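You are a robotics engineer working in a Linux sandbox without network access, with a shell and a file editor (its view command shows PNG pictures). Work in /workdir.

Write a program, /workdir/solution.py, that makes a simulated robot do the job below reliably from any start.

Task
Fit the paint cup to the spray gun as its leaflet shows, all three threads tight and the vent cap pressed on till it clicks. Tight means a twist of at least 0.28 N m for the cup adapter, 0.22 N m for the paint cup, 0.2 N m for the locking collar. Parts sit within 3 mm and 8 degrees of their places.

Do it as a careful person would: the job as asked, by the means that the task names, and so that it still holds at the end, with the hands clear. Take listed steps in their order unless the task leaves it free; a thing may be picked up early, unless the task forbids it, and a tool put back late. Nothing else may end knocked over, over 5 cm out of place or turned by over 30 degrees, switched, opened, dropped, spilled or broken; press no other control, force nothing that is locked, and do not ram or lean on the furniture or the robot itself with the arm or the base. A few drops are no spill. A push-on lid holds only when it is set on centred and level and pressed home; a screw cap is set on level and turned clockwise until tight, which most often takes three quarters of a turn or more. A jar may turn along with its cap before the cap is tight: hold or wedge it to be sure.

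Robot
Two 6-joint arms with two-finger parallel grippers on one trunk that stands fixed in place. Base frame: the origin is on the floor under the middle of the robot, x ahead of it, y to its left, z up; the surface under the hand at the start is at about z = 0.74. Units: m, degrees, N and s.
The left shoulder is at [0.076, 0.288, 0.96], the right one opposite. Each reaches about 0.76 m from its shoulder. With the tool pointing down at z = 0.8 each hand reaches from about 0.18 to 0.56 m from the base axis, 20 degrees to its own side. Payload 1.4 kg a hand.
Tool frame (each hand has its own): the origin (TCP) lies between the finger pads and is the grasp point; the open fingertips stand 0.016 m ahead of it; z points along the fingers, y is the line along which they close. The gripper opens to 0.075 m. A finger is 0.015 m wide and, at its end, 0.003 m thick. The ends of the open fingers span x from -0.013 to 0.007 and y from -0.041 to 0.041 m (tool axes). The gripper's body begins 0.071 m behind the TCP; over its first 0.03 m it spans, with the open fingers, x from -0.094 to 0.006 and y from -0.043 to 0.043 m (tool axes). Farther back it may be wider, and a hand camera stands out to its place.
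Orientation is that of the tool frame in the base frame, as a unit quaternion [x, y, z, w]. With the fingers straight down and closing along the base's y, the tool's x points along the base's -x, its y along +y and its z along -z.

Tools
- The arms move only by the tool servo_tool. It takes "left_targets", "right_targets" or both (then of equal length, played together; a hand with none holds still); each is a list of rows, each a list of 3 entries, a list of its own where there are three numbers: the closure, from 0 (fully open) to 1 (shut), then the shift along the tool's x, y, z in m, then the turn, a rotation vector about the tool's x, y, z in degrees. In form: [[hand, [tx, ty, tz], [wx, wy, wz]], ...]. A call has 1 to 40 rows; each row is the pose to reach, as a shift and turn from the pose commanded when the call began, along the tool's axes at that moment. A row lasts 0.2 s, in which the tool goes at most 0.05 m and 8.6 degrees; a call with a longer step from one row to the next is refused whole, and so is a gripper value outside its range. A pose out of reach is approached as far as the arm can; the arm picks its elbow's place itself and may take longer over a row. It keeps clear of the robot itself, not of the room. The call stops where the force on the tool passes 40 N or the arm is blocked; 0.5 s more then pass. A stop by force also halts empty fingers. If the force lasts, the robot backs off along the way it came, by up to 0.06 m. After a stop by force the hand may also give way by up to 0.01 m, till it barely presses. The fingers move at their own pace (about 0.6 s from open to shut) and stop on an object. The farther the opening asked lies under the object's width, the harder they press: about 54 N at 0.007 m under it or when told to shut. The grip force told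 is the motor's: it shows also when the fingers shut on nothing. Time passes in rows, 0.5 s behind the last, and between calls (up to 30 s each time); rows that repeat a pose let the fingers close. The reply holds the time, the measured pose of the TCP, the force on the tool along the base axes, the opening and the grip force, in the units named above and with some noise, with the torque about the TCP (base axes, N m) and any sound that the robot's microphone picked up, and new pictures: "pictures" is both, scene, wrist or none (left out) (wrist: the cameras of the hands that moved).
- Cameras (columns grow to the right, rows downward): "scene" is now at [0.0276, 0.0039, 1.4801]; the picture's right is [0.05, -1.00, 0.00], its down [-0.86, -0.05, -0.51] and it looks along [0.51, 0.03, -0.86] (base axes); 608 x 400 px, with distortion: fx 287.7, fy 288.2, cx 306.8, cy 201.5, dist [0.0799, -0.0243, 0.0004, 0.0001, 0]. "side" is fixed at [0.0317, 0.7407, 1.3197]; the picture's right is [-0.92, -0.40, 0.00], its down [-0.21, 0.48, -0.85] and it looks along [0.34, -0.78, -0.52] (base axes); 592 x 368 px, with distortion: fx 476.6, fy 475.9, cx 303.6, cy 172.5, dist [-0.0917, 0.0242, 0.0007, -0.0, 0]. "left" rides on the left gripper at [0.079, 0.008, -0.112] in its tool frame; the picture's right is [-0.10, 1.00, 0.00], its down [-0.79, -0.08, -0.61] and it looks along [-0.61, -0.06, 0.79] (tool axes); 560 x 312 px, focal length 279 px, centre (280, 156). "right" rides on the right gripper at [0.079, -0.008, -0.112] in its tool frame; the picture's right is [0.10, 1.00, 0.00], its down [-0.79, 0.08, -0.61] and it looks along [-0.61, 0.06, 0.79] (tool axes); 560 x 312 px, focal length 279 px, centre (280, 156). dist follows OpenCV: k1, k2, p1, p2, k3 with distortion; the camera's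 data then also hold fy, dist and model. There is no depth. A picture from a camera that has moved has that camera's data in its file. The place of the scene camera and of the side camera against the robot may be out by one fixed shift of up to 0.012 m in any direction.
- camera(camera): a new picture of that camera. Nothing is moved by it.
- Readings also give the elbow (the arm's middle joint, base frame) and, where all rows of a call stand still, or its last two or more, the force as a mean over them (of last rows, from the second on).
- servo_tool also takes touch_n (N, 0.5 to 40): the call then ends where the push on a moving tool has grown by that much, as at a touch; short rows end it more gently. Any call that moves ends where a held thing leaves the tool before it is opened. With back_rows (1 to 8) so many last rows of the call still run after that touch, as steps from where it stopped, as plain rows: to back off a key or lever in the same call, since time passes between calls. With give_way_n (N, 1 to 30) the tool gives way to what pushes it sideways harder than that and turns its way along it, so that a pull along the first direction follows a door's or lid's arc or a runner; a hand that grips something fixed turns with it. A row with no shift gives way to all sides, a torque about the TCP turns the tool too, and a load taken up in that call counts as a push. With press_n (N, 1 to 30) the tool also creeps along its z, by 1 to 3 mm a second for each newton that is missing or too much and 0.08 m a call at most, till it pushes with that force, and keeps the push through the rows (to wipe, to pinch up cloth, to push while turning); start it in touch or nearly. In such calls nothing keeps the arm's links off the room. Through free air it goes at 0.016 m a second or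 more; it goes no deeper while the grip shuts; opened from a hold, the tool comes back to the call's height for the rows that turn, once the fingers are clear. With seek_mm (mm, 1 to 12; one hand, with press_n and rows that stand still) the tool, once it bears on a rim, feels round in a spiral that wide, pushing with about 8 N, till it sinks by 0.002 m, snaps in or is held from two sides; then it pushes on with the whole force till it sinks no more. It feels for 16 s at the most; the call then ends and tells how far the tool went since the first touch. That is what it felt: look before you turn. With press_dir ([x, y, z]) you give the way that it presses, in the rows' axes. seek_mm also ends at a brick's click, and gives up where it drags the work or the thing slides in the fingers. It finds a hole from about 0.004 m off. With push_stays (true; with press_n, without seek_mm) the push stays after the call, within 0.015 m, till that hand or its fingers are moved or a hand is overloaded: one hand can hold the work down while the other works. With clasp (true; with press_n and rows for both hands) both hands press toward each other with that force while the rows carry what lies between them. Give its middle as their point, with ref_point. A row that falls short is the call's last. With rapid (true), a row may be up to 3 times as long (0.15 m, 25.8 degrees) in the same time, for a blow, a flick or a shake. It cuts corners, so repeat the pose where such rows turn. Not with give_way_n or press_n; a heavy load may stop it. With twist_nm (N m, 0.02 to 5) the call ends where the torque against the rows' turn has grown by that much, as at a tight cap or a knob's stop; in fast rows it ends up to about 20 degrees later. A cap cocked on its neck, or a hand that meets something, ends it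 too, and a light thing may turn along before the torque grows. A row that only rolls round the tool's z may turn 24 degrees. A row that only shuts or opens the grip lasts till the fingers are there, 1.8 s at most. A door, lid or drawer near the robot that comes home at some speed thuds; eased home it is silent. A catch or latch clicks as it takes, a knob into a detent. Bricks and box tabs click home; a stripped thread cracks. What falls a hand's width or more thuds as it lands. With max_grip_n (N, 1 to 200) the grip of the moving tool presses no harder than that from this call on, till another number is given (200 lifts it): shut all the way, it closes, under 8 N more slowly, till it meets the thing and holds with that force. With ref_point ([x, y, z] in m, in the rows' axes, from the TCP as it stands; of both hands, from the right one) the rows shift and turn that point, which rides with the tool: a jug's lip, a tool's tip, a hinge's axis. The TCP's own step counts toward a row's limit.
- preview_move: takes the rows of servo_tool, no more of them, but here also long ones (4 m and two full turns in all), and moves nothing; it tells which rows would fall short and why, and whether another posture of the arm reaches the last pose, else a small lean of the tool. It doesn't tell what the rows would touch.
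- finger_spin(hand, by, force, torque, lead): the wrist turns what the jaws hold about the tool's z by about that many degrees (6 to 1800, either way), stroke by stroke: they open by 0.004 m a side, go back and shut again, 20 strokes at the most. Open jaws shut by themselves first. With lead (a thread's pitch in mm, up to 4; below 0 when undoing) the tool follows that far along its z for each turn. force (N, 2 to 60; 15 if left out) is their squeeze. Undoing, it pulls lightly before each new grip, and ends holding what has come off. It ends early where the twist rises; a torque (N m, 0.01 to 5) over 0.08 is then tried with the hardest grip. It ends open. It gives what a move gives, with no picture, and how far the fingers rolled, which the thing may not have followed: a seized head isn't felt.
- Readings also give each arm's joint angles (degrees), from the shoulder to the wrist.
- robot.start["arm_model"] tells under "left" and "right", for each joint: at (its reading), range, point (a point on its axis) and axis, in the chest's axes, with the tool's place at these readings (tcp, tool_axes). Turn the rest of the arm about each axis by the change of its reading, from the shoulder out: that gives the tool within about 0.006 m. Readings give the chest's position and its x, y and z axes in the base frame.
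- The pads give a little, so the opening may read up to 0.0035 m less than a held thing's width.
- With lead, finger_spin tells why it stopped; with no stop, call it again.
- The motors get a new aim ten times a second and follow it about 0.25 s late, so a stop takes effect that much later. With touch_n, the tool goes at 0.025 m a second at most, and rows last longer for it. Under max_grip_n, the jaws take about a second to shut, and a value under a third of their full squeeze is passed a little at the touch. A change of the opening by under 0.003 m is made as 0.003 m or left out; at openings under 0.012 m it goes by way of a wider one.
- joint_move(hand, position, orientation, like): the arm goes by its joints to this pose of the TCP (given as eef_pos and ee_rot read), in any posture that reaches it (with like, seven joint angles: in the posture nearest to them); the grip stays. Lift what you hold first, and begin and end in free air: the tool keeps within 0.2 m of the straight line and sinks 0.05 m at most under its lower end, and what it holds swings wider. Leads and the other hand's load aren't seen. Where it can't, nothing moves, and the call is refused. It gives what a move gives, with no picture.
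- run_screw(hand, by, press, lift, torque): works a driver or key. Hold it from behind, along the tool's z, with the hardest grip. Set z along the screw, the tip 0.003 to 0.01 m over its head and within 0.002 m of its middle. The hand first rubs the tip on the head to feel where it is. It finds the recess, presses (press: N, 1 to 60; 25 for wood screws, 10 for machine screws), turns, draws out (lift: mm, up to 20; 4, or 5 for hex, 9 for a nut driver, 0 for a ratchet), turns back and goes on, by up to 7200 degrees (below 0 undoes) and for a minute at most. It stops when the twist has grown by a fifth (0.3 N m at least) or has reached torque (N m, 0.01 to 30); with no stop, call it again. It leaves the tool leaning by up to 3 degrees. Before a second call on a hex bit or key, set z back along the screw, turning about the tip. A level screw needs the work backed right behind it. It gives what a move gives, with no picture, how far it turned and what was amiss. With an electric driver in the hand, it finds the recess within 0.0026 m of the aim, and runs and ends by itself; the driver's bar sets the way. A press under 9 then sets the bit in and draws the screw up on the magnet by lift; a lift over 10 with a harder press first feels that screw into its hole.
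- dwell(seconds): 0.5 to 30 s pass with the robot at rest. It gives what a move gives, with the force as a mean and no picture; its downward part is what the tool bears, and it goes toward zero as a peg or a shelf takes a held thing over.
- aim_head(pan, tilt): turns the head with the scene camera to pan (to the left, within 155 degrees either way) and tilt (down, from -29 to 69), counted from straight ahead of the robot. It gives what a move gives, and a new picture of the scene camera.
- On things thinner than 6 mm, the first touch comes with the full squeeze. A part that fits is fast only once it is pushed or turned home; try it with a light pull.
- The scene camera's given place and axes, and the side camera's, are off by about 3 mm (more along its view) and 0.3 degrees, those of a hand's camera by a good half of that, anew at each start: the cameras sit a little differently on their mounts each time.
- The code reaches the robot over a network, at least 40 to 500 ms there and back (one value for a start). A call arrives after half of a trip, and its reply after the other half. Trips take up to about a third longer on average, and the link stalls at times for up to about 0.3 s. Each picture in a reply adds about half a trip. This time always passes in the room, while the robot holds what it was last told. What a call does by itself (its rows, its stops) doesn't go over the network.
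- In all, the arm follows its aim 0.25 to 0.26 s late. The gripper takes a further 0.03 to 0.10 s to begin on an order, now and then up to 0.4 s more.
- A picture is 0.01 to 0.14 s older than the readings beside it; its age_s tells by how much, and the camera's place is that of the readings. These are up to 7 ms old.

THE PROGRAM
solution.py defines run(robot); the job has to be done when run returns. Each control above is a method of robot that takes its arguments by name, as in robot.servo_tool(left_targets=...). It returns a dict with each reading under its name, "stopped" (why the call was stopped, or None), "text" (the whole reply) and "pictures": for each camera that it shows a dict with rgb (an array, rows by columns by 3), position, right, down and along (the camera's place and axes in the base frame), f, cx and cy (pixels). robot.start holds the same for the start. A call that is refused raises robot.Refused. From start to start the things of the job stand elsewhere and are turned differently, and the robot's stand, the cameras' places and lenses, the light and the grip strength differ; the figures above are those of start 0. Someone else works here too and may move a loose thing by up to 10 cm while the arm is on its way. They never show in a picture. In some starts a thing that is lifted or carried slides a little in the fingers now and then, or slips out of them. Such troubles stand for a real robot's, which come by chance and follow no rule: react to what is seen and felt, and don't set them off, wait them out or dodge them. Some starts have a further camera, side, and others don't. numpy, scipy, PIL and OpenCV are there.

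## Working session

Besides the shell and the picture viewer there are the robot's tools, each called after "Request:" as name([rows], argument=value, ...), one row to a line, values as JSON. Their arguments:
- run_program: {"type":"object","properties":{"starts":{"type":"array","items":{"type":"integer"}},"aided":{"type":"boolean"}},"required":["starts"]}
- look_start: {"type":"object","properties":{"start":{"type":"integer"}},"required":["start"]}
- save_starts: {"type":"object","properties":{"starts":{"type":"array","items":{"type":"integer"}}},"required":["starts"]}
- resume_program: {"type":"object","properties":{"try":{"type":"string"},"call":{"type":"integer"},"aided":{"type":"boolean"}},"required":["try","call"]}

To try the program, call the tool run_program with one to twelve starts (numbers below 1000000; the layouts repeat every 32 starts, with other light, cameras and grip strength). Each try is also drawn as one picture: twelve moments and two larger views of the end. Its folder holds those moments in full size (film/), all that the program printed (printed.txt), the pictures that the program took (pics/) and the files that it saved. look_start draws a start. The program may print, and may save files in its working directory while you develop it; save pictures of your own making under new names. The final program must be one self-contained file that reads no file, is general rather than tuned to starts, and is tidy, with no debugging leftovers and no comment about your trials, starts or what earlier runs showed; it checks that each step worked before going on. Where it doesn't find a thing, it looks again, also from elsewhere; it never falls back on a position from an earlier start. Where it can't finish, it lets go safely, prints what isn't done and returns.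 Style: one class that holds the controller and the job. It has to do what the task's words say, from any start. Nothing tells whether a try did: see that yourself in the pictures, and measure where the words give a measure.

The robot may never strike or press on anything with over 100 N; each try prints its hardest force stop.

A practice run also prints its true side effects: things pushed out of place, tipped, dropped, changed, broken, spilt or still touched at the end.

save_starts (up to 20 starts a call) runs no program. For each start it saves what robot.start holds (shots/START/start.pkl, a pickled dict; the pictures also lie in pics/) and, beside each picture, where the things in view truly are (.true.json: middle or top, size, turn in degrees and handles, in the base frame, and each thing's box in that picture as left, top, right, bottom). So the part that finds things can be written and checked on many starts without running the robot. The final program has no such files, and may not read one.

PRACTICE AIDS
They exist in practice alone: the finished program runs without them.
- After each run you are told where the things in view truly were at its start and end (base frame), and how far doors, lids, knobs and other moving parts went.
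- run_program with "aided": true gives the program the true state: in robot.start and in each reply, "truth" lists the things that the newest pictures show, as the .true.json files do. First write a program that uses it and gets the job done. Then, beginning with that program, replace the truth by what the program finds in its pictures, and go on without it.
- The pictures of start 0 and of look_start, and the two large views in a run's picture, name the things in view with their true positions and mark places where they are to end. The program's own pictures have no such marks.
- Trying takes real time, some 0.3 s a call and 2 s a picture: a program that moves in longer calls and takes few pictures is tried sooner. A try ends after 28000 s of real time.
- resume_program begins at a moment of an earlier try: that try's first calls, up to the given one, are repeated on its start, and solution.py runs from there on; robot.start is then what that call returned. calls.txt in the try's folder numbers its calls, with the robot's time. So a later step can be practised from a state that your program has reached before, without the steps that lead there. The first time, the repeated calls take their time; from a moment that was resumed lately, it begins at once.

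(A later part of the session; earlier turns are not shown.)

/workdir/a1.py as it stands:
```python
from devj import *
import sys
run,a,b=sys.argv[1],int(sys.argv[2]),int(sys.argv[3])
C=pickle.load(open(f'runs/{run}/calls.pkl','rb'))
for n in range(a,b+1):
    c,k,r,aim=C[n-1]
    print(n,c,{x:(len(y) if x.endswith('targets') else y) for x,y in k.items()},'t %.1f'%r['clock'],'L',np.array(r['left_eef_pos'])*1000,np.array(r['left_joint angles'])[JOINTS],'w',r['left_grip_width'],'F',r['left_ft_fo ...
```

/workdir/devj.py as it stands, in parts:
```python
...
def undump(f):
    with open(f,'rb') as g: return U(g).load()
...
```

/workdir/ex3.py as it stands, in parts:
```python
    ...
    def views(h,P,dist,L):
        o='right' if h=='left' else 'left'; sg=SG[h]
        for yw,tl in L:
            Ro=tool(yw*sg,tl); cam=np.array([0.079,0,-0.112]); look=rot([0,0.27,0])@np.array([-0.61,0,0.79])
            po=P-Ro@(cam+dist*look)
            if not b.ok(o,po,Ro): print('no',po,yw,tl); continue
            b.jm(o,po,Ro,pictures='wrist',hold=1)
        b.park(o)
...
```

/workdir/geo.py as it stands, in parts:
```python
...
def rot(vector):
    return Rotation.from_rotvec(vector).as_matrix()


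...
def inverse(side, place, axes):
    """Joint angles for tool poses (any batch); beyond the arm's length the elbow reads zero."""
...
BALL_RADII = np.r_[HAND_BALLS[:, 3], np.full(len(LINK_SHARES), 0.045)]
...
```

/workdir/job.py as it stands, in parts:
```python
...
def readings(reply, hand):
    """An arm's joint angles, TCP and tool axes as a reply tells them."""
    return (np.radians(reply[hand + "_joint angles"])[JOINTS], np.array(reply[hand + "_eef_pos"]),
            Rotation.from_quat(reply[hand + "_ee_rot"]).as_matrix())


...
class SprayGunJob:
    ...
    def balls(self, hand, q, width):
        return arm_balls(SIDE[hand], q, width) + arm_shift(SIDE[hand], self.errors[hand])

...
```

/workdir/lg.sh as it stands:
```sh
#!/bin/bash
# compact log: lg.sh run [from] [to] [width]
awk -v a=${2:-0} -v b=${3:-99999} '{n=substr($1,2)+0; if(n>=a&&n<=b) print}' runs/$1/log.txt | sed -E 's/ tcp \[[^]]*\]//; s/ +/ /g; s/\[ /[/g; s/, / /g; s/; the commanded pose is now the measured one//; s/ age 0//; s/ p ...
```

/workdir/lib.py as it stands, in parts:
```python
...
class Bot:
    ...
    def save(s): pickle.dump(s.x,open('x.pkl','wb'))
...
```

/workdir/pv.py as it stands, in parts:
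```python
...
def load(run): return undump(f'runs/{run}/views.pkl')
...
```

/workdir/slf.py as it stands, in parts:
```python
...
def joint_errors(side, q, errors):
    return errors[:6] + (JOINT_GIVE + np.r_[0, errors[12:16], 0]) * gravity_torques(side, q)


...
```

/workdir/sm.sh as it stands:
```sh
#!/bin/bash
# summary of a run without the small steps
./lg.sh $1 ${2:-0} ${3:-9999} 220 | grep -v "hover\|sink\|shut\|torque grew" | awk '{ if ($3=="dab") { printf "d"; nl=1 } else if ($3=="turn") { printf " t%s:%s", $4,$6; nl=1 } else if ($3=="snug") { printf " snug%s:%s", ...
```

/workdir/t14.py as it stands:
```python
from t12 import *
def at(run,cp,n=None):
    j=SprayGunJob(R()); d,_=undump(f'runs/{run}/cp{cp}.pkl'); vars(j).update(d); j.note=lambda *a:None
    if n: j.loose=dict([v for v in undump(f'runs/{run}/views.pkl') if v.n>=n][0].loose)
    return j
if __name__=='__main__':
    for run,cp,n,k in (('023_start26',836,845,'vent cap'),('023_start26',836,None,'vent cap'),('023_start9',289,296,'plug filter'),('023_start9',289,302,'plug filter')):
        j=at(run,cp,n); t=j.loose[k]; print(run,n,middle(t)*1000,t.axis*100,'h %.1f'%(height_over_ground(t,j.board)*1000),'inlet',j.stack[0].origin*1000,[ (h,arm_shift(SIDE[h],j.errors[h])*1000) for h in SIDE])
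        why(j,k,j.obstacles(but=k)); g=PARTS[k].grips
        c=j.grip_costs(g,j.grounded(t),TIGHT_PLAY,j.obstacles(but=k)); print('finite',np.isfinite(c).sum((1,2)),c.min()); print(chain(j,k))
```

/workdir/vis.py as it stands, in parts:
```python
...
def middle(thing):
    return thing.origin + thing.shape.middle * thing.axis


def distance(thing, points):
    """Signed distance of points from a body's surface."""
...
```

View /workdir/tmp/m.png

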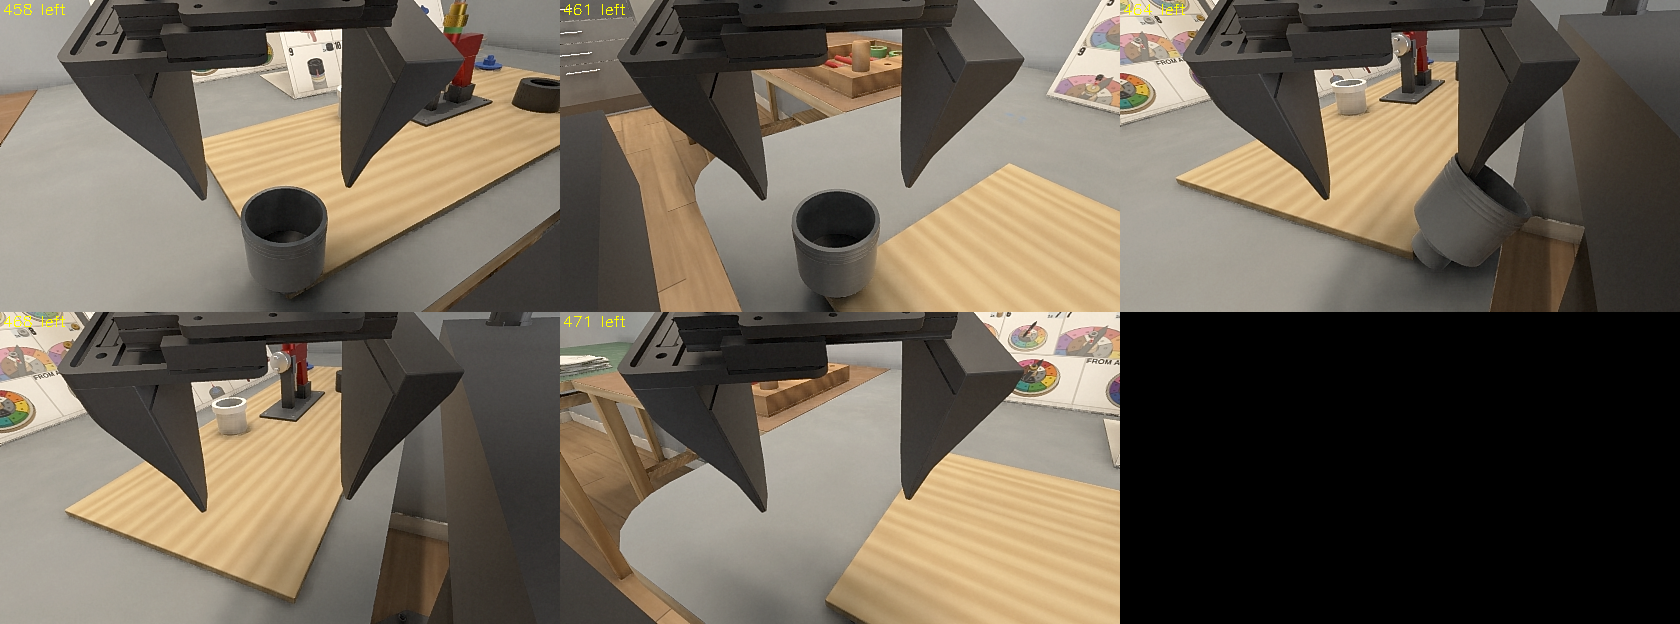

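```bash
cd /workdir && python - <<'E'
from devj import *
vs=undump('runs/026_start270/views.pkl')
for v in vs:
    if 440<=v.n<=480: print(v.n,v.T['paint cup'])
E
cat runs/026_start270/calls.txt | sed -n 462,468p | cut -c1-300
```

```text
441 {'name': 'paint cup', 'centre': [0.259, 0.297, 0.78], 'size': [0.052, 0.052, 0.062], 'yaw': 19.0, 'tilt': 0, 'foot_top_z': [0.749, 0.811], 'n': 441}
442 {'name': 'paint cup', 'centre': [0.259, 0.297, 0.78], 'size': [0.052, 0.052, 0.062], 'yaw': 19.0, 'tilt': 0, 'foot_top_z': [0.749, 0.811], 'n': 442}
450 {'name': 'paint cup', 'centre': [0.259, 0.297, 0.78], 'size': [0.052, 0.052, 0.062], 'yaw': 19.0, 'tilt': 0, 'foot_top_z': [0.749, 0.811], 'n': 450}
453 {'name': 'paint cup', 'centre': [0.259, 0.297, 0.78], 'size': [0.052, 0.052, 0.062], 'yaw': 19.0, 'tilt': 0, 'foot_top_z': [0.749, 0.811], 'n': 453}
458 {'name': 'paint cup', 'centre': [0.259, 0.297, 0.78], 'size': [0.052, 0.052, 0.062], 'yaw': 19.0, 'tilt': 0, 'foot_top_z': [0.749, 0.811], 'n': 458}
461 {'name': 'paint cup', 'centre': [0.259, 0.297, 0.78], 'size': [0.052, 0.052, 0.062], 'yaw': 19.0, 'tilt': 0, 'foot_top_z': [0.749, 0.811], 'n': 461}
464 {'name': 'paint cup', 'centre': [0.222, 0.289, 0.773], 'size': [0.052, 0.052, 0.062], 'yaw': 82.0, 'tilt': 35, 'foot_top_z': [0.726, 0.819], 'n': 464}
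468 {'name': 'paint cup', 'centre': [0.251, 0.363, 0.026], 'size': [0.052, 0.052, 0.062], 'yaw': 9.0, 'tilt': 90, 'foot_top_z': [-0.01, 0.062], 'n': 468}
471 {'name': 'paint cup', 'centre': [0.251, 0.363, 0.026], 'size': [0.052, 0.052, 0.062], 'yaw': 9.0, 'tilt': 90, 'foot_top_z': [-0.01, 0.062], 'n': 471}
474 {'name': 'paint cup', 'centre': [0.251, 0.363, 0.026], 'size': [0.052, 0.052, 0.062], 'yaw': 9.0, 'tilt': 90, 'foot_top_z': [-0.01, 0.062], 'n': 474}
477 {'name': 'paint cup', 'centre': [0.251, 0.363, 0.026], 'size': [0.052, 0.052, 0.062], 'yaw': 9.0, 'tilt': 90, 'foot_top_z': [-0.01, 0.062], 'n': 477}
480 {'name': 'paint cup', 'centre': [0.251, 0.363, 0.026], 'size': [0.052, 0.052, 0.062], 'yaw': 9.0, 'tilt': 90, 'foot_top_z': [-0.01, 0.062], 'n': 480}
462 679.5 s preview_move
463 684.5 s servo_tool
464 685.2 s servo_tool
465 686.8 s servo_tool
466 686.8 s preview_move
467 688.4 s servo_tool
468 689.2 s servo_tool
```

```bash
cd /workdir && for r in 284 272 280 278 283; do echo "--- $r"; ./sm.sh 026_start$r 0 9999 150 | grep -v PREVIEW | grep -B5 -A3 SETBACK | cut -c1-160; done; ./lg.sh 026_start268 755 773 170
```

```text
--- 284
[62 112] close cup 0.53 [166.8 -151.6 -102.3] tilt 92 vs truth [3.8 5.4 -5.3] tilt 90
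[62 112] ==== sealing ring real 541
[70 133] close ring 0.89 [-154.6 306.2 -115.2] tilt 36 vs truth [1.4 -1.8 -2.2] tilt 37
[70 133] plan ring right r 11 pitch 50 level 11.9 contact 5.0 play 20 cost 4.2/6.9 z [6.1 67.5 -73.5] 
[75 145] sight 0.47 sup 0.68 moved [4.6 2.5 0.5] own [-42.7 145.1 -92.9]
[83 156] SETBACK the fingers missed the sealing ring
[92 170] close ring 0.82 [-163.1 318.5 -121.1] tilt 2 vs truth [1.9 -1.5 -2.1] tilt 0
[92 170] plan ring left r 11 pitch 20 level 9.2 contact 5.0 play 20 cost 3.3/5.7 z [32.2 2.6 -94.6] 
[95 177] sight 0.60 sup 0.77 moved [-0.8 0.9 0.8] own [124.7 -1.6 -123.7]
--- 272
[443 686] close cup 0.58 [-75.7 173.7 -80.2] tilt 1 vs truth [-1.7 -0.3 2.8] tilt 0
[443 686] gone liner 0.37
[443 686] plan cup left r 26 pitch 10 level 33.1 contact 27.5 play 20 cost 0.0/0.2 z [13.7 8.1 -98.7] 
[446 699] sight 0.51 sup 0.71 moved [-0.2 -2.1 0.3] own [87.8 40.5 -139.2]
[454 710] grip own 0.37 0 14.2 vs truth [1.1 -2.3 -0.1] tilt 0
[454 710] SETBACK the paint cup has slid in the fingers
[457 714] grip own 0.36 0 1.0 vs truth [0.8 -0.9 -2.9] tilt 1
[474 734] close cup 0.56 [-4.7 231.8 -82.6] tilt 1 vs truth [-1.7 -2.2 0.4] tilt 0
[474 734] gone liner 0.37
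--
[906 1462] inspect collar 0.70 at [-0.1 -0.2 -0.3] lean 0.2 gun [0.9 0.4] vs truth [1.4 0.4 -0.4] tilt 0
[906 1462] ==== vent cap real 2678
[914 1476] close cap 0.78 [-162.3 -230.3 -111.9] tilt 1 vs truth [-2.3 2.7 4.1] tilt 0
[914 1476] plan cap left r 10 pitch 30 level 10.7 contact 8.0 play 20 cost 1.7/3.5 z [-49.9 -7.7 -86.3] 
[919 1491] sight 0.51 sup 0.64 moved [-0.5 -2.5 2.6] own [-133.7 -15.5 -96.8]
[928 1503] SETBACK the fingers missed the vent cap
[937 1522] close cap 0.80 [-167.1 -235.6 -111.5] tilt 2 vs truth [-2.1 3.4 4.5] tilt 0
[937 1522] plan cap left r 10 pitch 45 level 15.7 contact 4.5 play 20 cost 2.4/5.2 z [-63. -33.9 -69.8] 
[942 1536] sight 0.45 sup 0.62 moved [-0.2 -2.5 1.3] own [-131.2 -66.1 -65.1]
--- 280
 t200:0.03 t400:0.05 t600:0.02 t698:-0.09 T2.7:0.16 T5.8:0.14 T9.6:0.20 T12.7:0.27 T14.5:0.25 T16.8:0.26 T18.7:0.27 T20.9:0.27 T22.5:0.30 T24.0:0.30 T25.3:0.30 
[467 877] inspect cup 0.56 at [-0.2 0.3 0.1] lean 0.2 gun [0.4 0.1] vs truth [0.1 -0.7 0.1] tilt 0
[467 877] ==== cup liner real 1610
[473 887] close liner 0.64 [-133.9 136. -87.7] tilt 1 vs truth [-0.9 -1. 4.3] tilt 0
[473 887] plan liner right r 26 pitch 60 level 44.1 contact 9.5 play 9 cost 5.3/7.4 z [-44. 74.5 -50.1] 
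[475 898] SETBACK the right arm found no clear way
[481 909] close liner 0.68 [-135. 135.4 -87.5] tilt 1 vs truth [-2. -1.6 4.5] tilt 0
[481 909] plan liner left r 26 pitch -40 level 43.5 contact 9.0 play 20 cost 0.0/10.1 z [-64.3 -11.4 -75.8] 
[484 919] sight 0.61 sup 0.76 moved [1.4 -0.1 1.8] own [-15.3 -8.9 -196.5]
--- 278
[469 630] gone liner 0.36
[469 630] plan filter left r 6 pitch 0 level 19.0 contact 10.0 play 20 cost 0.0/1.3 z [-0.4 -0.3 -100. ] 
[472 637] sight 0.54 sup 0.62 moved [-0.9 0.2 1.6] own [59.7 59.7 -162.6]
[478 644] grip own 0.44 0 1.6 vs truth [-1.1 -1. 1.8] tilt 0
[480 647] > heard: thud | stopped in row 10 (left hand): the held thing left the tool
[480 647] SETBACK the plug filter slipped out of the fingers
[486 655] close filter 0.41 [-60.2 58.7 -104.7] tilt 88 vs truth [-3.2 -1.3 3.3] tilt 90
[486 655] gone filter 0.35
[486 655] plan filter left r 6 pitch 60 level 27.0 contact 4.5 play 20 cost 6.7/9.8 z [-19.7 -42.7 -88.2] 
--- 283
[117 216] ==== cup adapter real 736
[123 225] close adapter 0.76 [-43. 281.7 -97.9] tilt 1 vs truth [-2. 0.7 3.1] tilt 0
[123 225] gone liner 0.40
[123 225] plan adapter left r 13 pitch 0 level 8.0 contact 11.5 play 20 cost 0.0/0.6 z [-1.5 -0.2 -100. ] 
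[126 234] sight 0.04 sup 0.45 moved [-3.4 -2.6 -0.3] own [73.7 4.6 -152.1]
[126 234] SETBACK the cup adapter is no longer where it was
[132 242] close adapter 0.04 [-41.9 283.5 -94. ] tilt 126 vs truth [64.1 53.5 7. ] tilt 0
[141 255] spot adapter 0.79 [-107.9 229.5 -97.9] tilt 1 vs truth [-1.9 -0.5 3.1] tilt 0
[147 266] close adapter 0.79 [-108.2 228.6 -97.1] tilt 1 vs truth [-2.2 -1.4 3.9] tilt 0
[757 1147] inspect liner 0.65 at [0.2 0.2 0.9] lean 1.0 gun [0.1 -0.1] vs truth [0.7 -0.9 1.4] tilt 0
[757 1147] ==== paint strainer real 2266
[765 1159] close strainer 0.87 [-74.6 -349.5 -105.6] tilt 1 vs truth [-2.6 -1.5 0.4] tilt 0
[765 1159] plan strainer right r 26 pitch 50 level 17.2 contact 8.5 play 20 cost 0.0/2.1 z [65.7 37.9 -65.1] 
[768 1168] sight 0.50 sup 0.72 moved [2. -2.7 -0.4] own [123.5 77.1 -60.8]
[772 1175] shut lag [1.7 2.6 0.8] F [-0.7 -1.1 1.1] T [0.02 0.02 0.04] w 0.0106 22.1
[773 1176] SETBACK the fingers missed the paint strainer
```

```bash
cd /workdir && ls runs/026_start268/*.png; python - <<'E'
from PIL import Image
im=Image.open('/workdir/runs/026_start268/sheet2.png'); print(im.size); im.save('/workdir/tmp/m.png')
E
```

```text
runs/026_start268/film.png
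runs/026_start268/sheet0.png
runs/026_start268/sheet1.png
runs/026_start268/sheet2.png
(1400, 800)
```

View /workdir/tmp/m.png

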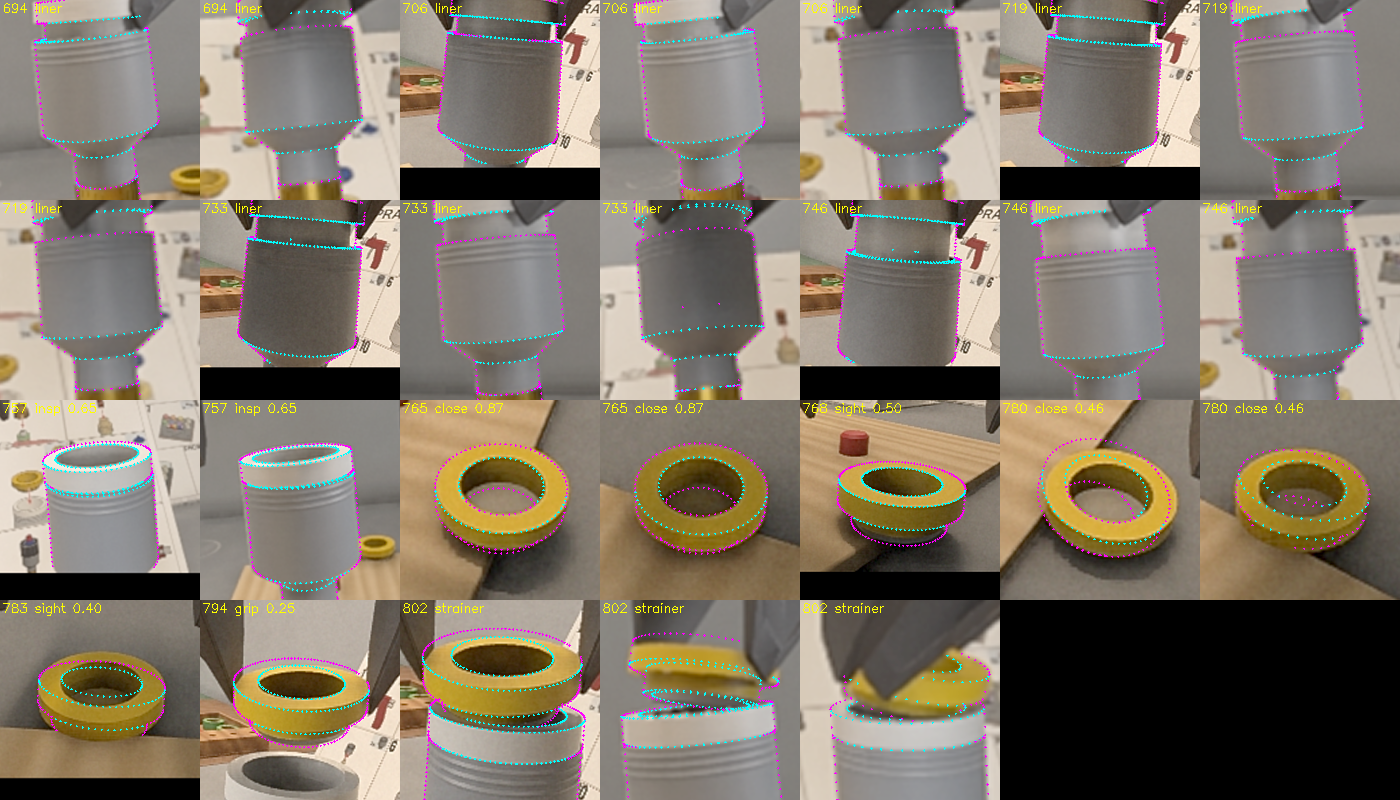

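```bash
cd /workdir && python - <<'E'
from devj import *
for run,k,a,b in (('026_start268','paint strainer',760,800),('026_start272','vent cap',910,950),('026_start284','sealing ring',66,100)):
    vs=undump(f'runs/{run}/views.pkl'); print(run)
    for v in vs:
        if a<=v.n<=b: print(v.n,v.T[k]['centre'],v.T[k]['tilt'],v.T[k]['yaw'],v.T[k]['n'])
E
./lg.sh 026_start272 919 929 170;./lg.sh 026_start284 75 84 170; python a1.py 026_start268 768 773;  python a1.py 026_start272 919 928
```

```text
026_start268
762 [0.475, -0.295, 0.757] 0 -65.0 762
765 [0.475, -0.295, 0.757] 0 -65.0 765
768 [0.475, -0.295, 0.757] 0 -65.0 768
777 [0.489, -0.317, 0.748] 0 -66.0 777
780 [0.489, -0.317, 0.748] 0 -66.0 780
783 [0.489, -0.317, 0.748] 0 -66.0 783
791 [0.488, -0.318, 0.792] 0 -66.0 791
794 [0.547, 0.053, 0.983] 13 74.0 794
798 [0.543, 0.053, 0.966] 12 74.0 798
026_start272
911 [0.236, -0.129, 0.747] 0 78.0 911
914 [0.236, -0.129, 0.747] 0 78.0 914
919 [0.236, -0.129, 0.747] 0 78.0 919
934 [0.231, -0.135, 0.747] 0 81.0 934
937 [0.231, -0.135, 0.747] 0 81.0 937
942 [0.231, -0.135, 0.747] 0 81.0 942
948 [0.229, -0.132, 0.786] 0 82.0 948
026_start284
67 [0.341, 0.311, 0.75] 37 169.0 67
70 [0.341, 0.311, 0.75] 37 169.0 70
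75 [0.341, 0.311, 0.75] 37 169.0 75
89 [0.333, 0.323, 0.744] 0 178.0 89
92 [0.333, 0.323, 0.744] 0 178.0 92
95 [0.333, 0.323, 0.744] 0 178.0 95
[919 1491] sight 0.51 sup 0.64 moved [-0.5 -2.5 2.6] own [-133.7 -15.5 -96.8]
[927 1502] shut lag [9.2 -17.2 30.2] F [1.1 0.2 7.6] T [-0.02 0.07 0.0] w 0.0004 0.1
[928 1503] SETBACK the fingers missed the vent cap
[75 145] sight 0.47 sup 0.68 moved [4.6 2.5 0.5] own [-42.7 145.1 -92.9]
[82 154] shut lag [2.2 3.9 7. ] F [-1.0 -2.2 3.4] T [0.05 0.01 -0.01] w 0.0 0.5
[83 156] SETBACK the fingers missed the sealing ring
768 servo_tool {'pictures': 'wrist', 'right_targets': 1} t 1168.2 L [292.2 331.5 983.5] [ -7.5 -11.3 113.2  64.7  87.5 -10.8] w 0.015 F [0.5, -0.2, -0.3] | R [ 464.2 -298.8  815.7] [ -8.7  20.7 138.  -26.   61.7 -24.6]
769 servo_tool {'right_targets': 4} t 1169.7 L [292.2 331.5 983.4] [ -7.5 -11.3 113.2  64.7  87.5 -10.8] w 0.015 F [-0.3, -0.5, -0.4] | R [ 466.7 -302.9  791.4] [ -9.4  26.5 138.4 -32.5  61.3 -25. ]
770 servo_tool {'right_targets': 2} t 1170.7 L [292.2 331.5 983.4] [ -7.5 -11.3 113.2  64.7  87.5 -10.8] w 0.015 F [0.0, -0.8, 0.1] | R [ 464.5 -303.8  782.5] [ -9.9  28.4 138.5 -33.9  60.4 -25.3]
771 servo_tool {'right_targets': 2} t 1171.7 L [292.2 331.5 983.4] [ -7.5 -11.3 113.2  64.7  87.5 -10.8] w 0.015 F [0.7, 0.3, 0.6] | R [ 465.  -304.1  782.3] [ -9.9  28.5 138.4 -33.9  60.4 -25.3]
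772 servo_tool {'right_targets': 1, 'max_grip_n': 25} t 1175.1 L [292.1 331.5 983.4] [ -7.5 -11.3 113.2  64.7  87.5 -10.8] w 0.015 F [0.5, -0.2, 0.7] | R [ 466.1 -303.7  782.2] [ -9.6  28.6 138.3 -34.1  61.  -25.3]
773 servo_tool {'right_targets': 1} t 1176.3 L [292.1 331.5 983.4] [ -7.5 -11.3 113.2  64.7  87.5 -10.8] w 0.015 F [1.0, -0.2, -0.2] | R [ 466.6 -304.3  782.6] [ -9.7  28.6 138.3 -34.2  61.  -25.3]
919 servo_tool {'pictures': 'wrist', 'left_targets': 1} t 1490.8 L [ 245.7 -138.3  797.8] [  62.8   60.4   55.2   73.5   64.4 -112. ] w 0.0393 F [0.0, 0.1, 0.3] | R [ 292.6 -330.3  975.7] [ -7.4  -4.  108.7  69.5  88.4  -6. ]
920 servo_tool {'left_targets': 4} t 1492.5 L [ 243.  -136.1  775.2] [  62.9   61.2   59.    69.    64.3 -112.7] w 0.0393 F [0.3, 0.8, 0.3] | R [ 292.6 -330.3  975.7] [ -7.4  -4.  108.7  69.5  88.4  -6. ]
921 servo_tool {'left_targets': 2} t 1493.6 L [ 242.1 -137.4  774. ] [  63.1   61.3   59.    68.6   64.4 -112.6] w 0.0393 F [1.2, -1.0, 2.6] | R [ 292.6 -330.3  975.7] [ -7.4  -4.  108.7  69.5  88.4  -6. ]
922 servo_tool {'left_targets': 2} t 1494.6 L [ 242.  -137.5  773.6] [  63.1   61.2   59.2   68.4   64.3 -112.6] w 0.0392 F [0.7, -0.4, 6.0] | R [ 292.6 -330.3  975.8] [ -7.4  -4.1 108.7  69.5  88.4  -6. ]
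923 servo_tool {'left_targets': 2} t 1495.8 L [ 241.7 -137.1  773.1] [  63.1   61.1   59.5   68.3   64.2 -112.8] w 0.0392 F [0.4, 1.9, 5.6] | R [ 292.7 -330.3  975.8] [ -7.4  -4.1 108.7  69.5  88.4  -6. ]
924 servo_tool {'left_targets': 2} t 1496.8 L [ 241.5 -137.   772.9] [  63.1   61.3   59.2   68.6   64.2 -112.8] w 0.0392 F [-1.3, 2.6, 6.9] | R [ 292.7 -330.3  975.8] [ -7.4  -4.1 108.7  69.5  88.4  -6. ]
925 servo_tool {'left_targets': 2} t 1497.9 L [ 241.8 -137.6  773. ] [  63.1   61.3   59.2   68.4   64.2 -112.9] w 0.0392 F [0.6, 2.3, 7.8] | R [ 292.7 -330.4  975.9] [ -7.4  -4.1 108.7  69.5  88.4  -6. ]
926 servo_tool {'left_targets': 2} t 1499.0 L [ 241.8 -137.6  772.9] [  63.1   61.2   59.5   68.1   64.2 -112.9] w 0.0392 F [0.1, -0.2, 9.4] | R [ 292.7 -330.4  975.9] [ -7.4  -4.1 108.7  69.5  88.4  -6. ]
927 servo_tool {'left_targets': 1, 'max_grip_n': 25} t 1501.6 L [ 245.2 -142.6  774.4] [  62.9   61.4   58.6   67.8   63.9 -113.3] w 0.0004 F [1.1, 0.2, 7.6] | R [ 292.8 -330.4  976. ] [ -7.5  -4.1 108.7  69.5  88.4  -6. ]
928 servo_tool {'left_targets': 1} t 1502.7 L [ 247.3 -152.5  774.5] [  63.2   61.2   58.9   65.3   63.9 -113.2] w 0.0392 F [1.3, 0.3, 7.6] | R [ 292.8 -330.4  976. ] [ -7.5  -4.1 108.7  69.5  88.4  -6. ]
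```

```bash
cd /workdir && cat > a2.py <<'E'
from t14 import *
run='026_start270'; j=at(run,453,464); C=pickle.load(open(f'runs/{run}/calls.pkl','rb'))
vs=undump(f'runs/{run}/views.pkl'); cup=[v for v in vs if v.n==464][0].loose['paint cup']; print(middle(cup)*1000)
c,k,r,aim=C[462]; p0,a0=aim['left']
print('aim vs read',(p0-readings(C[460][2],'left')[1])*1000)
for row in k['left_targets']:
    p=p0+a0@np.array(row[1]); a=a0@rot(np.radians(row[2])); q=inverse(1,p,a); q=q+joint_errors(1,q,j.errors['left'])
    b=j.balls('left',q,0.0715); g=distance(cup,b)-BALL_RADII; print(p*1000,np.degrees(q),'gap %.1f'%(g.min()*1000),(b[g.argmin()]-cup.origin)*1000)
print(r['text'])
E
python a2.py; grep -h " shut " runs/02[56]*/log.txt | sed -E 's/.*lag \[([^]]*)\].*F \[([^]]*)\].*/\1 \2/; s/,//g' | awk '{printf "%.1f %.1f %.1f\n", sqrt($1*$1+$2*$2+$3*$3),$3,$6}' | sort -n | awk '{a[NR]=$0} END{for(i=int(NR/2);i<=NR-22;i+=12)print i,a[i]; for(i=NR-21;i<=NR;i++)print i,a[i]}'
```

```text
[256.3 296.7 781.5]
aim vs read [-2.4  0.4 -0. ]
[254.4 289.3 849.2] [  6.4  -9.  142.7  36.8 107.4  62.9] gap 24.8 [-28.9  12.3  87.6]
[265.6 284.2 854.5] [  6.6  -8.7 141.   35.8 105.8  58.7] gap 29.0 [-16.    8.9  92.6]
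[282.2 278.7 863.9] [  6.6  -8.4 138.6  34.5 103.5  52.2] gap 42.8 [  9.5  12.7 104.9]
[298.2 275.4 874.6] [  6.3  -8.3 136.1  33.4 101.4  45.4] gap 48.9 [ 22.4   5.  112.1]
[313.5 274.7 886.3] [  5.8  -8.3 133.7  32.5  99.4  38.4] gap 65.5 [ 41.1   6.6 124.1]
[327.8 276.5 898.7] [  4.9  -8.4 131.3  31.8  97.5  31.1] gap 83.9 [ 58.9  10.4 137.1]
[340.9 280.7 911.3] [  3.9  -8.6 129.1  31.3  95.8  23.6] gap 102.6 [ 75.4  16.6 150.9]
[352.3 287.2 923.7] [  2.6  -8.9 127.1  30.9  94.1  15.9] gap 122.5 [ 90.4  24.8 164.9]
[361.9 295.6 935.1] [  1.2  -9.3 125.3  30.7  92.4   8. ] gap 141.9 [ 99.8  34.5 180.8]
[369.4 305.5 944.9] [ -0.5  -9.6 124.   30.6  90.8  -0.1] gap 156.6 [111.7 -29.5 191.9]
[374.2 316.2 951.7] [ -2.2  -9.9 123.2  30.6  89.1  -8.3] gap 159.5 [112.  -17.5 196.6]
[376.5 326.8 954.7] [ -3.9 -10.1 123.   30.6  87.3 -16.6] gap 158.3 [109.7  -5.  197.2]
[375.8 336.3 952.7] [ -5.7 -10.2 123.6  30.6  85.3 -24.9] gap 152.3 [104.6   7.  193.1]
[372.  343.6 945. ] [ -7.3 -10.1 125.   30.5  83.1 -33.1] gap 140.5 [ 99.9  16.5 181.3]
[364.3 347.6 930.9] [ -8.8  -9.7 127.3  30.3  80.7 -41. ] gap 121.9 [ 87.6  23.4 165.9]
[351.8 347.  910.2] [ -9.9  -9.1 130.7  30.   78.1 -48.3] gap 96.0 [ 70.6  25.7 144.7]
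[334.  341.7 885.1] [-10.7  -8.1 134.9  29.4  75.2 -54.9] gap 65.8 [ 48.7  23.1 119.9]
[311.1 332.2 858.5] [-11.1  -6.9 139.7  28.7  72.3 -60.6] gap 31.0 [22.2 16.  94.3]
[290.  322.6 838.4] [-11.2  -5.9 143.6  28.1  70.  -64.5] gap 17.8 [-1.4  8.1 75.4]
[273.1 314.6 824.8] [-11.1  -5.1 146.5  27.5  68.4 -66.9] gap 0.6 [-19.8   1.1  62.8]
[261.4 309.1 816.5] [-11.1  -4.6 148.5  27.2  67.3 -68.5] gap 3.5 [-27.9 -11.3  59.2]
[255.4 306.4 812.6] [-11.   -4.3 149.5  27.   66.7 -69.3] gap 10.5 [-34.3 -14.4  60.3]
clock: 684.5
left_eef_pos: [0.256, 0.3072, 0.8129]
left_ee_rot: [0.532, 0.819, -0.13, 0.171]
left_ft_force: [0.0, -1.6, -0.7]
left_torque: [-0.02, 0.02, 0.07]
left_grip_width: 0.0715
left_finger_force: 0.1
left_joint angles: [-10.9, -4.8, 0.0, 150.0, 30.7, 65.6, -76.1]
left_elbow: [0.0581, 0.3002, 1.223]
right_eef_pos: [0.2939, -0.3321, 0.9784]
right_ee_rot: [-0.004, 0.998, 0.001, 0.063]
right_ft_force: [1.0, -0.2, 0.0]
right_torque: [0.01, -0.01, 0.02]
right_grip_width: 0.0151
right_finger_force: 0.1
right_joint angles: [-7.2, -5.0, 0.0, 108.9, 68.9, 88.9, -7.6]
right_elbow: [0.057, -0.3001, 1.2229]
left joints allow a turn about the tool's z of: [40.0, -170.0]
chest position: [-0.0, 0.0001, 0.9598]
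chest axes: [[1.0, 0.0, 0.0], [0.0, 1.0, 0.0], [0.0, 0.0, 1.0]]
head pan, tilt: [6.6, 61.4]
103 2.5 2.4 1.2
115 2.7 0.5 0.8
127 3.0 0.1 1.1
139 3.3 -1.0 -0.1
151 3.5 3.5 0.3
163 3.9 1.8 0.3
175 4.5 2.5 0.4
186 5.2 -0.4 0.1
187 5.3 1.5 -0.6
188 5.3 3.5 1.2
189 5.4 1.3 -0.1
190 5.6 -1.2 0.9
191 5.6 0.9 -0.3
192 5.8 1.6 -0.1
193 6.1 3.2 0.9
194 6.3 -2.3 -0.5
195 6.5 -2.8 -0.3
196 6.7 -4.3 0.5
197 6.8 -4.2 -0.2
198 6.8 2.8 1.1
199 6.9 -5.2 -0.8
200 7.3 -6.2 -0.1
201 7.4 3.8 2.3
202 7.8 -6.0 -1.3
203 8.3 7.0 3.4
204 8.7 4.9 -0.1
205 10.3 -4.6 -0.6
206 11.8 -8.7 -0.3
207 36.0 30.2 7.6
```

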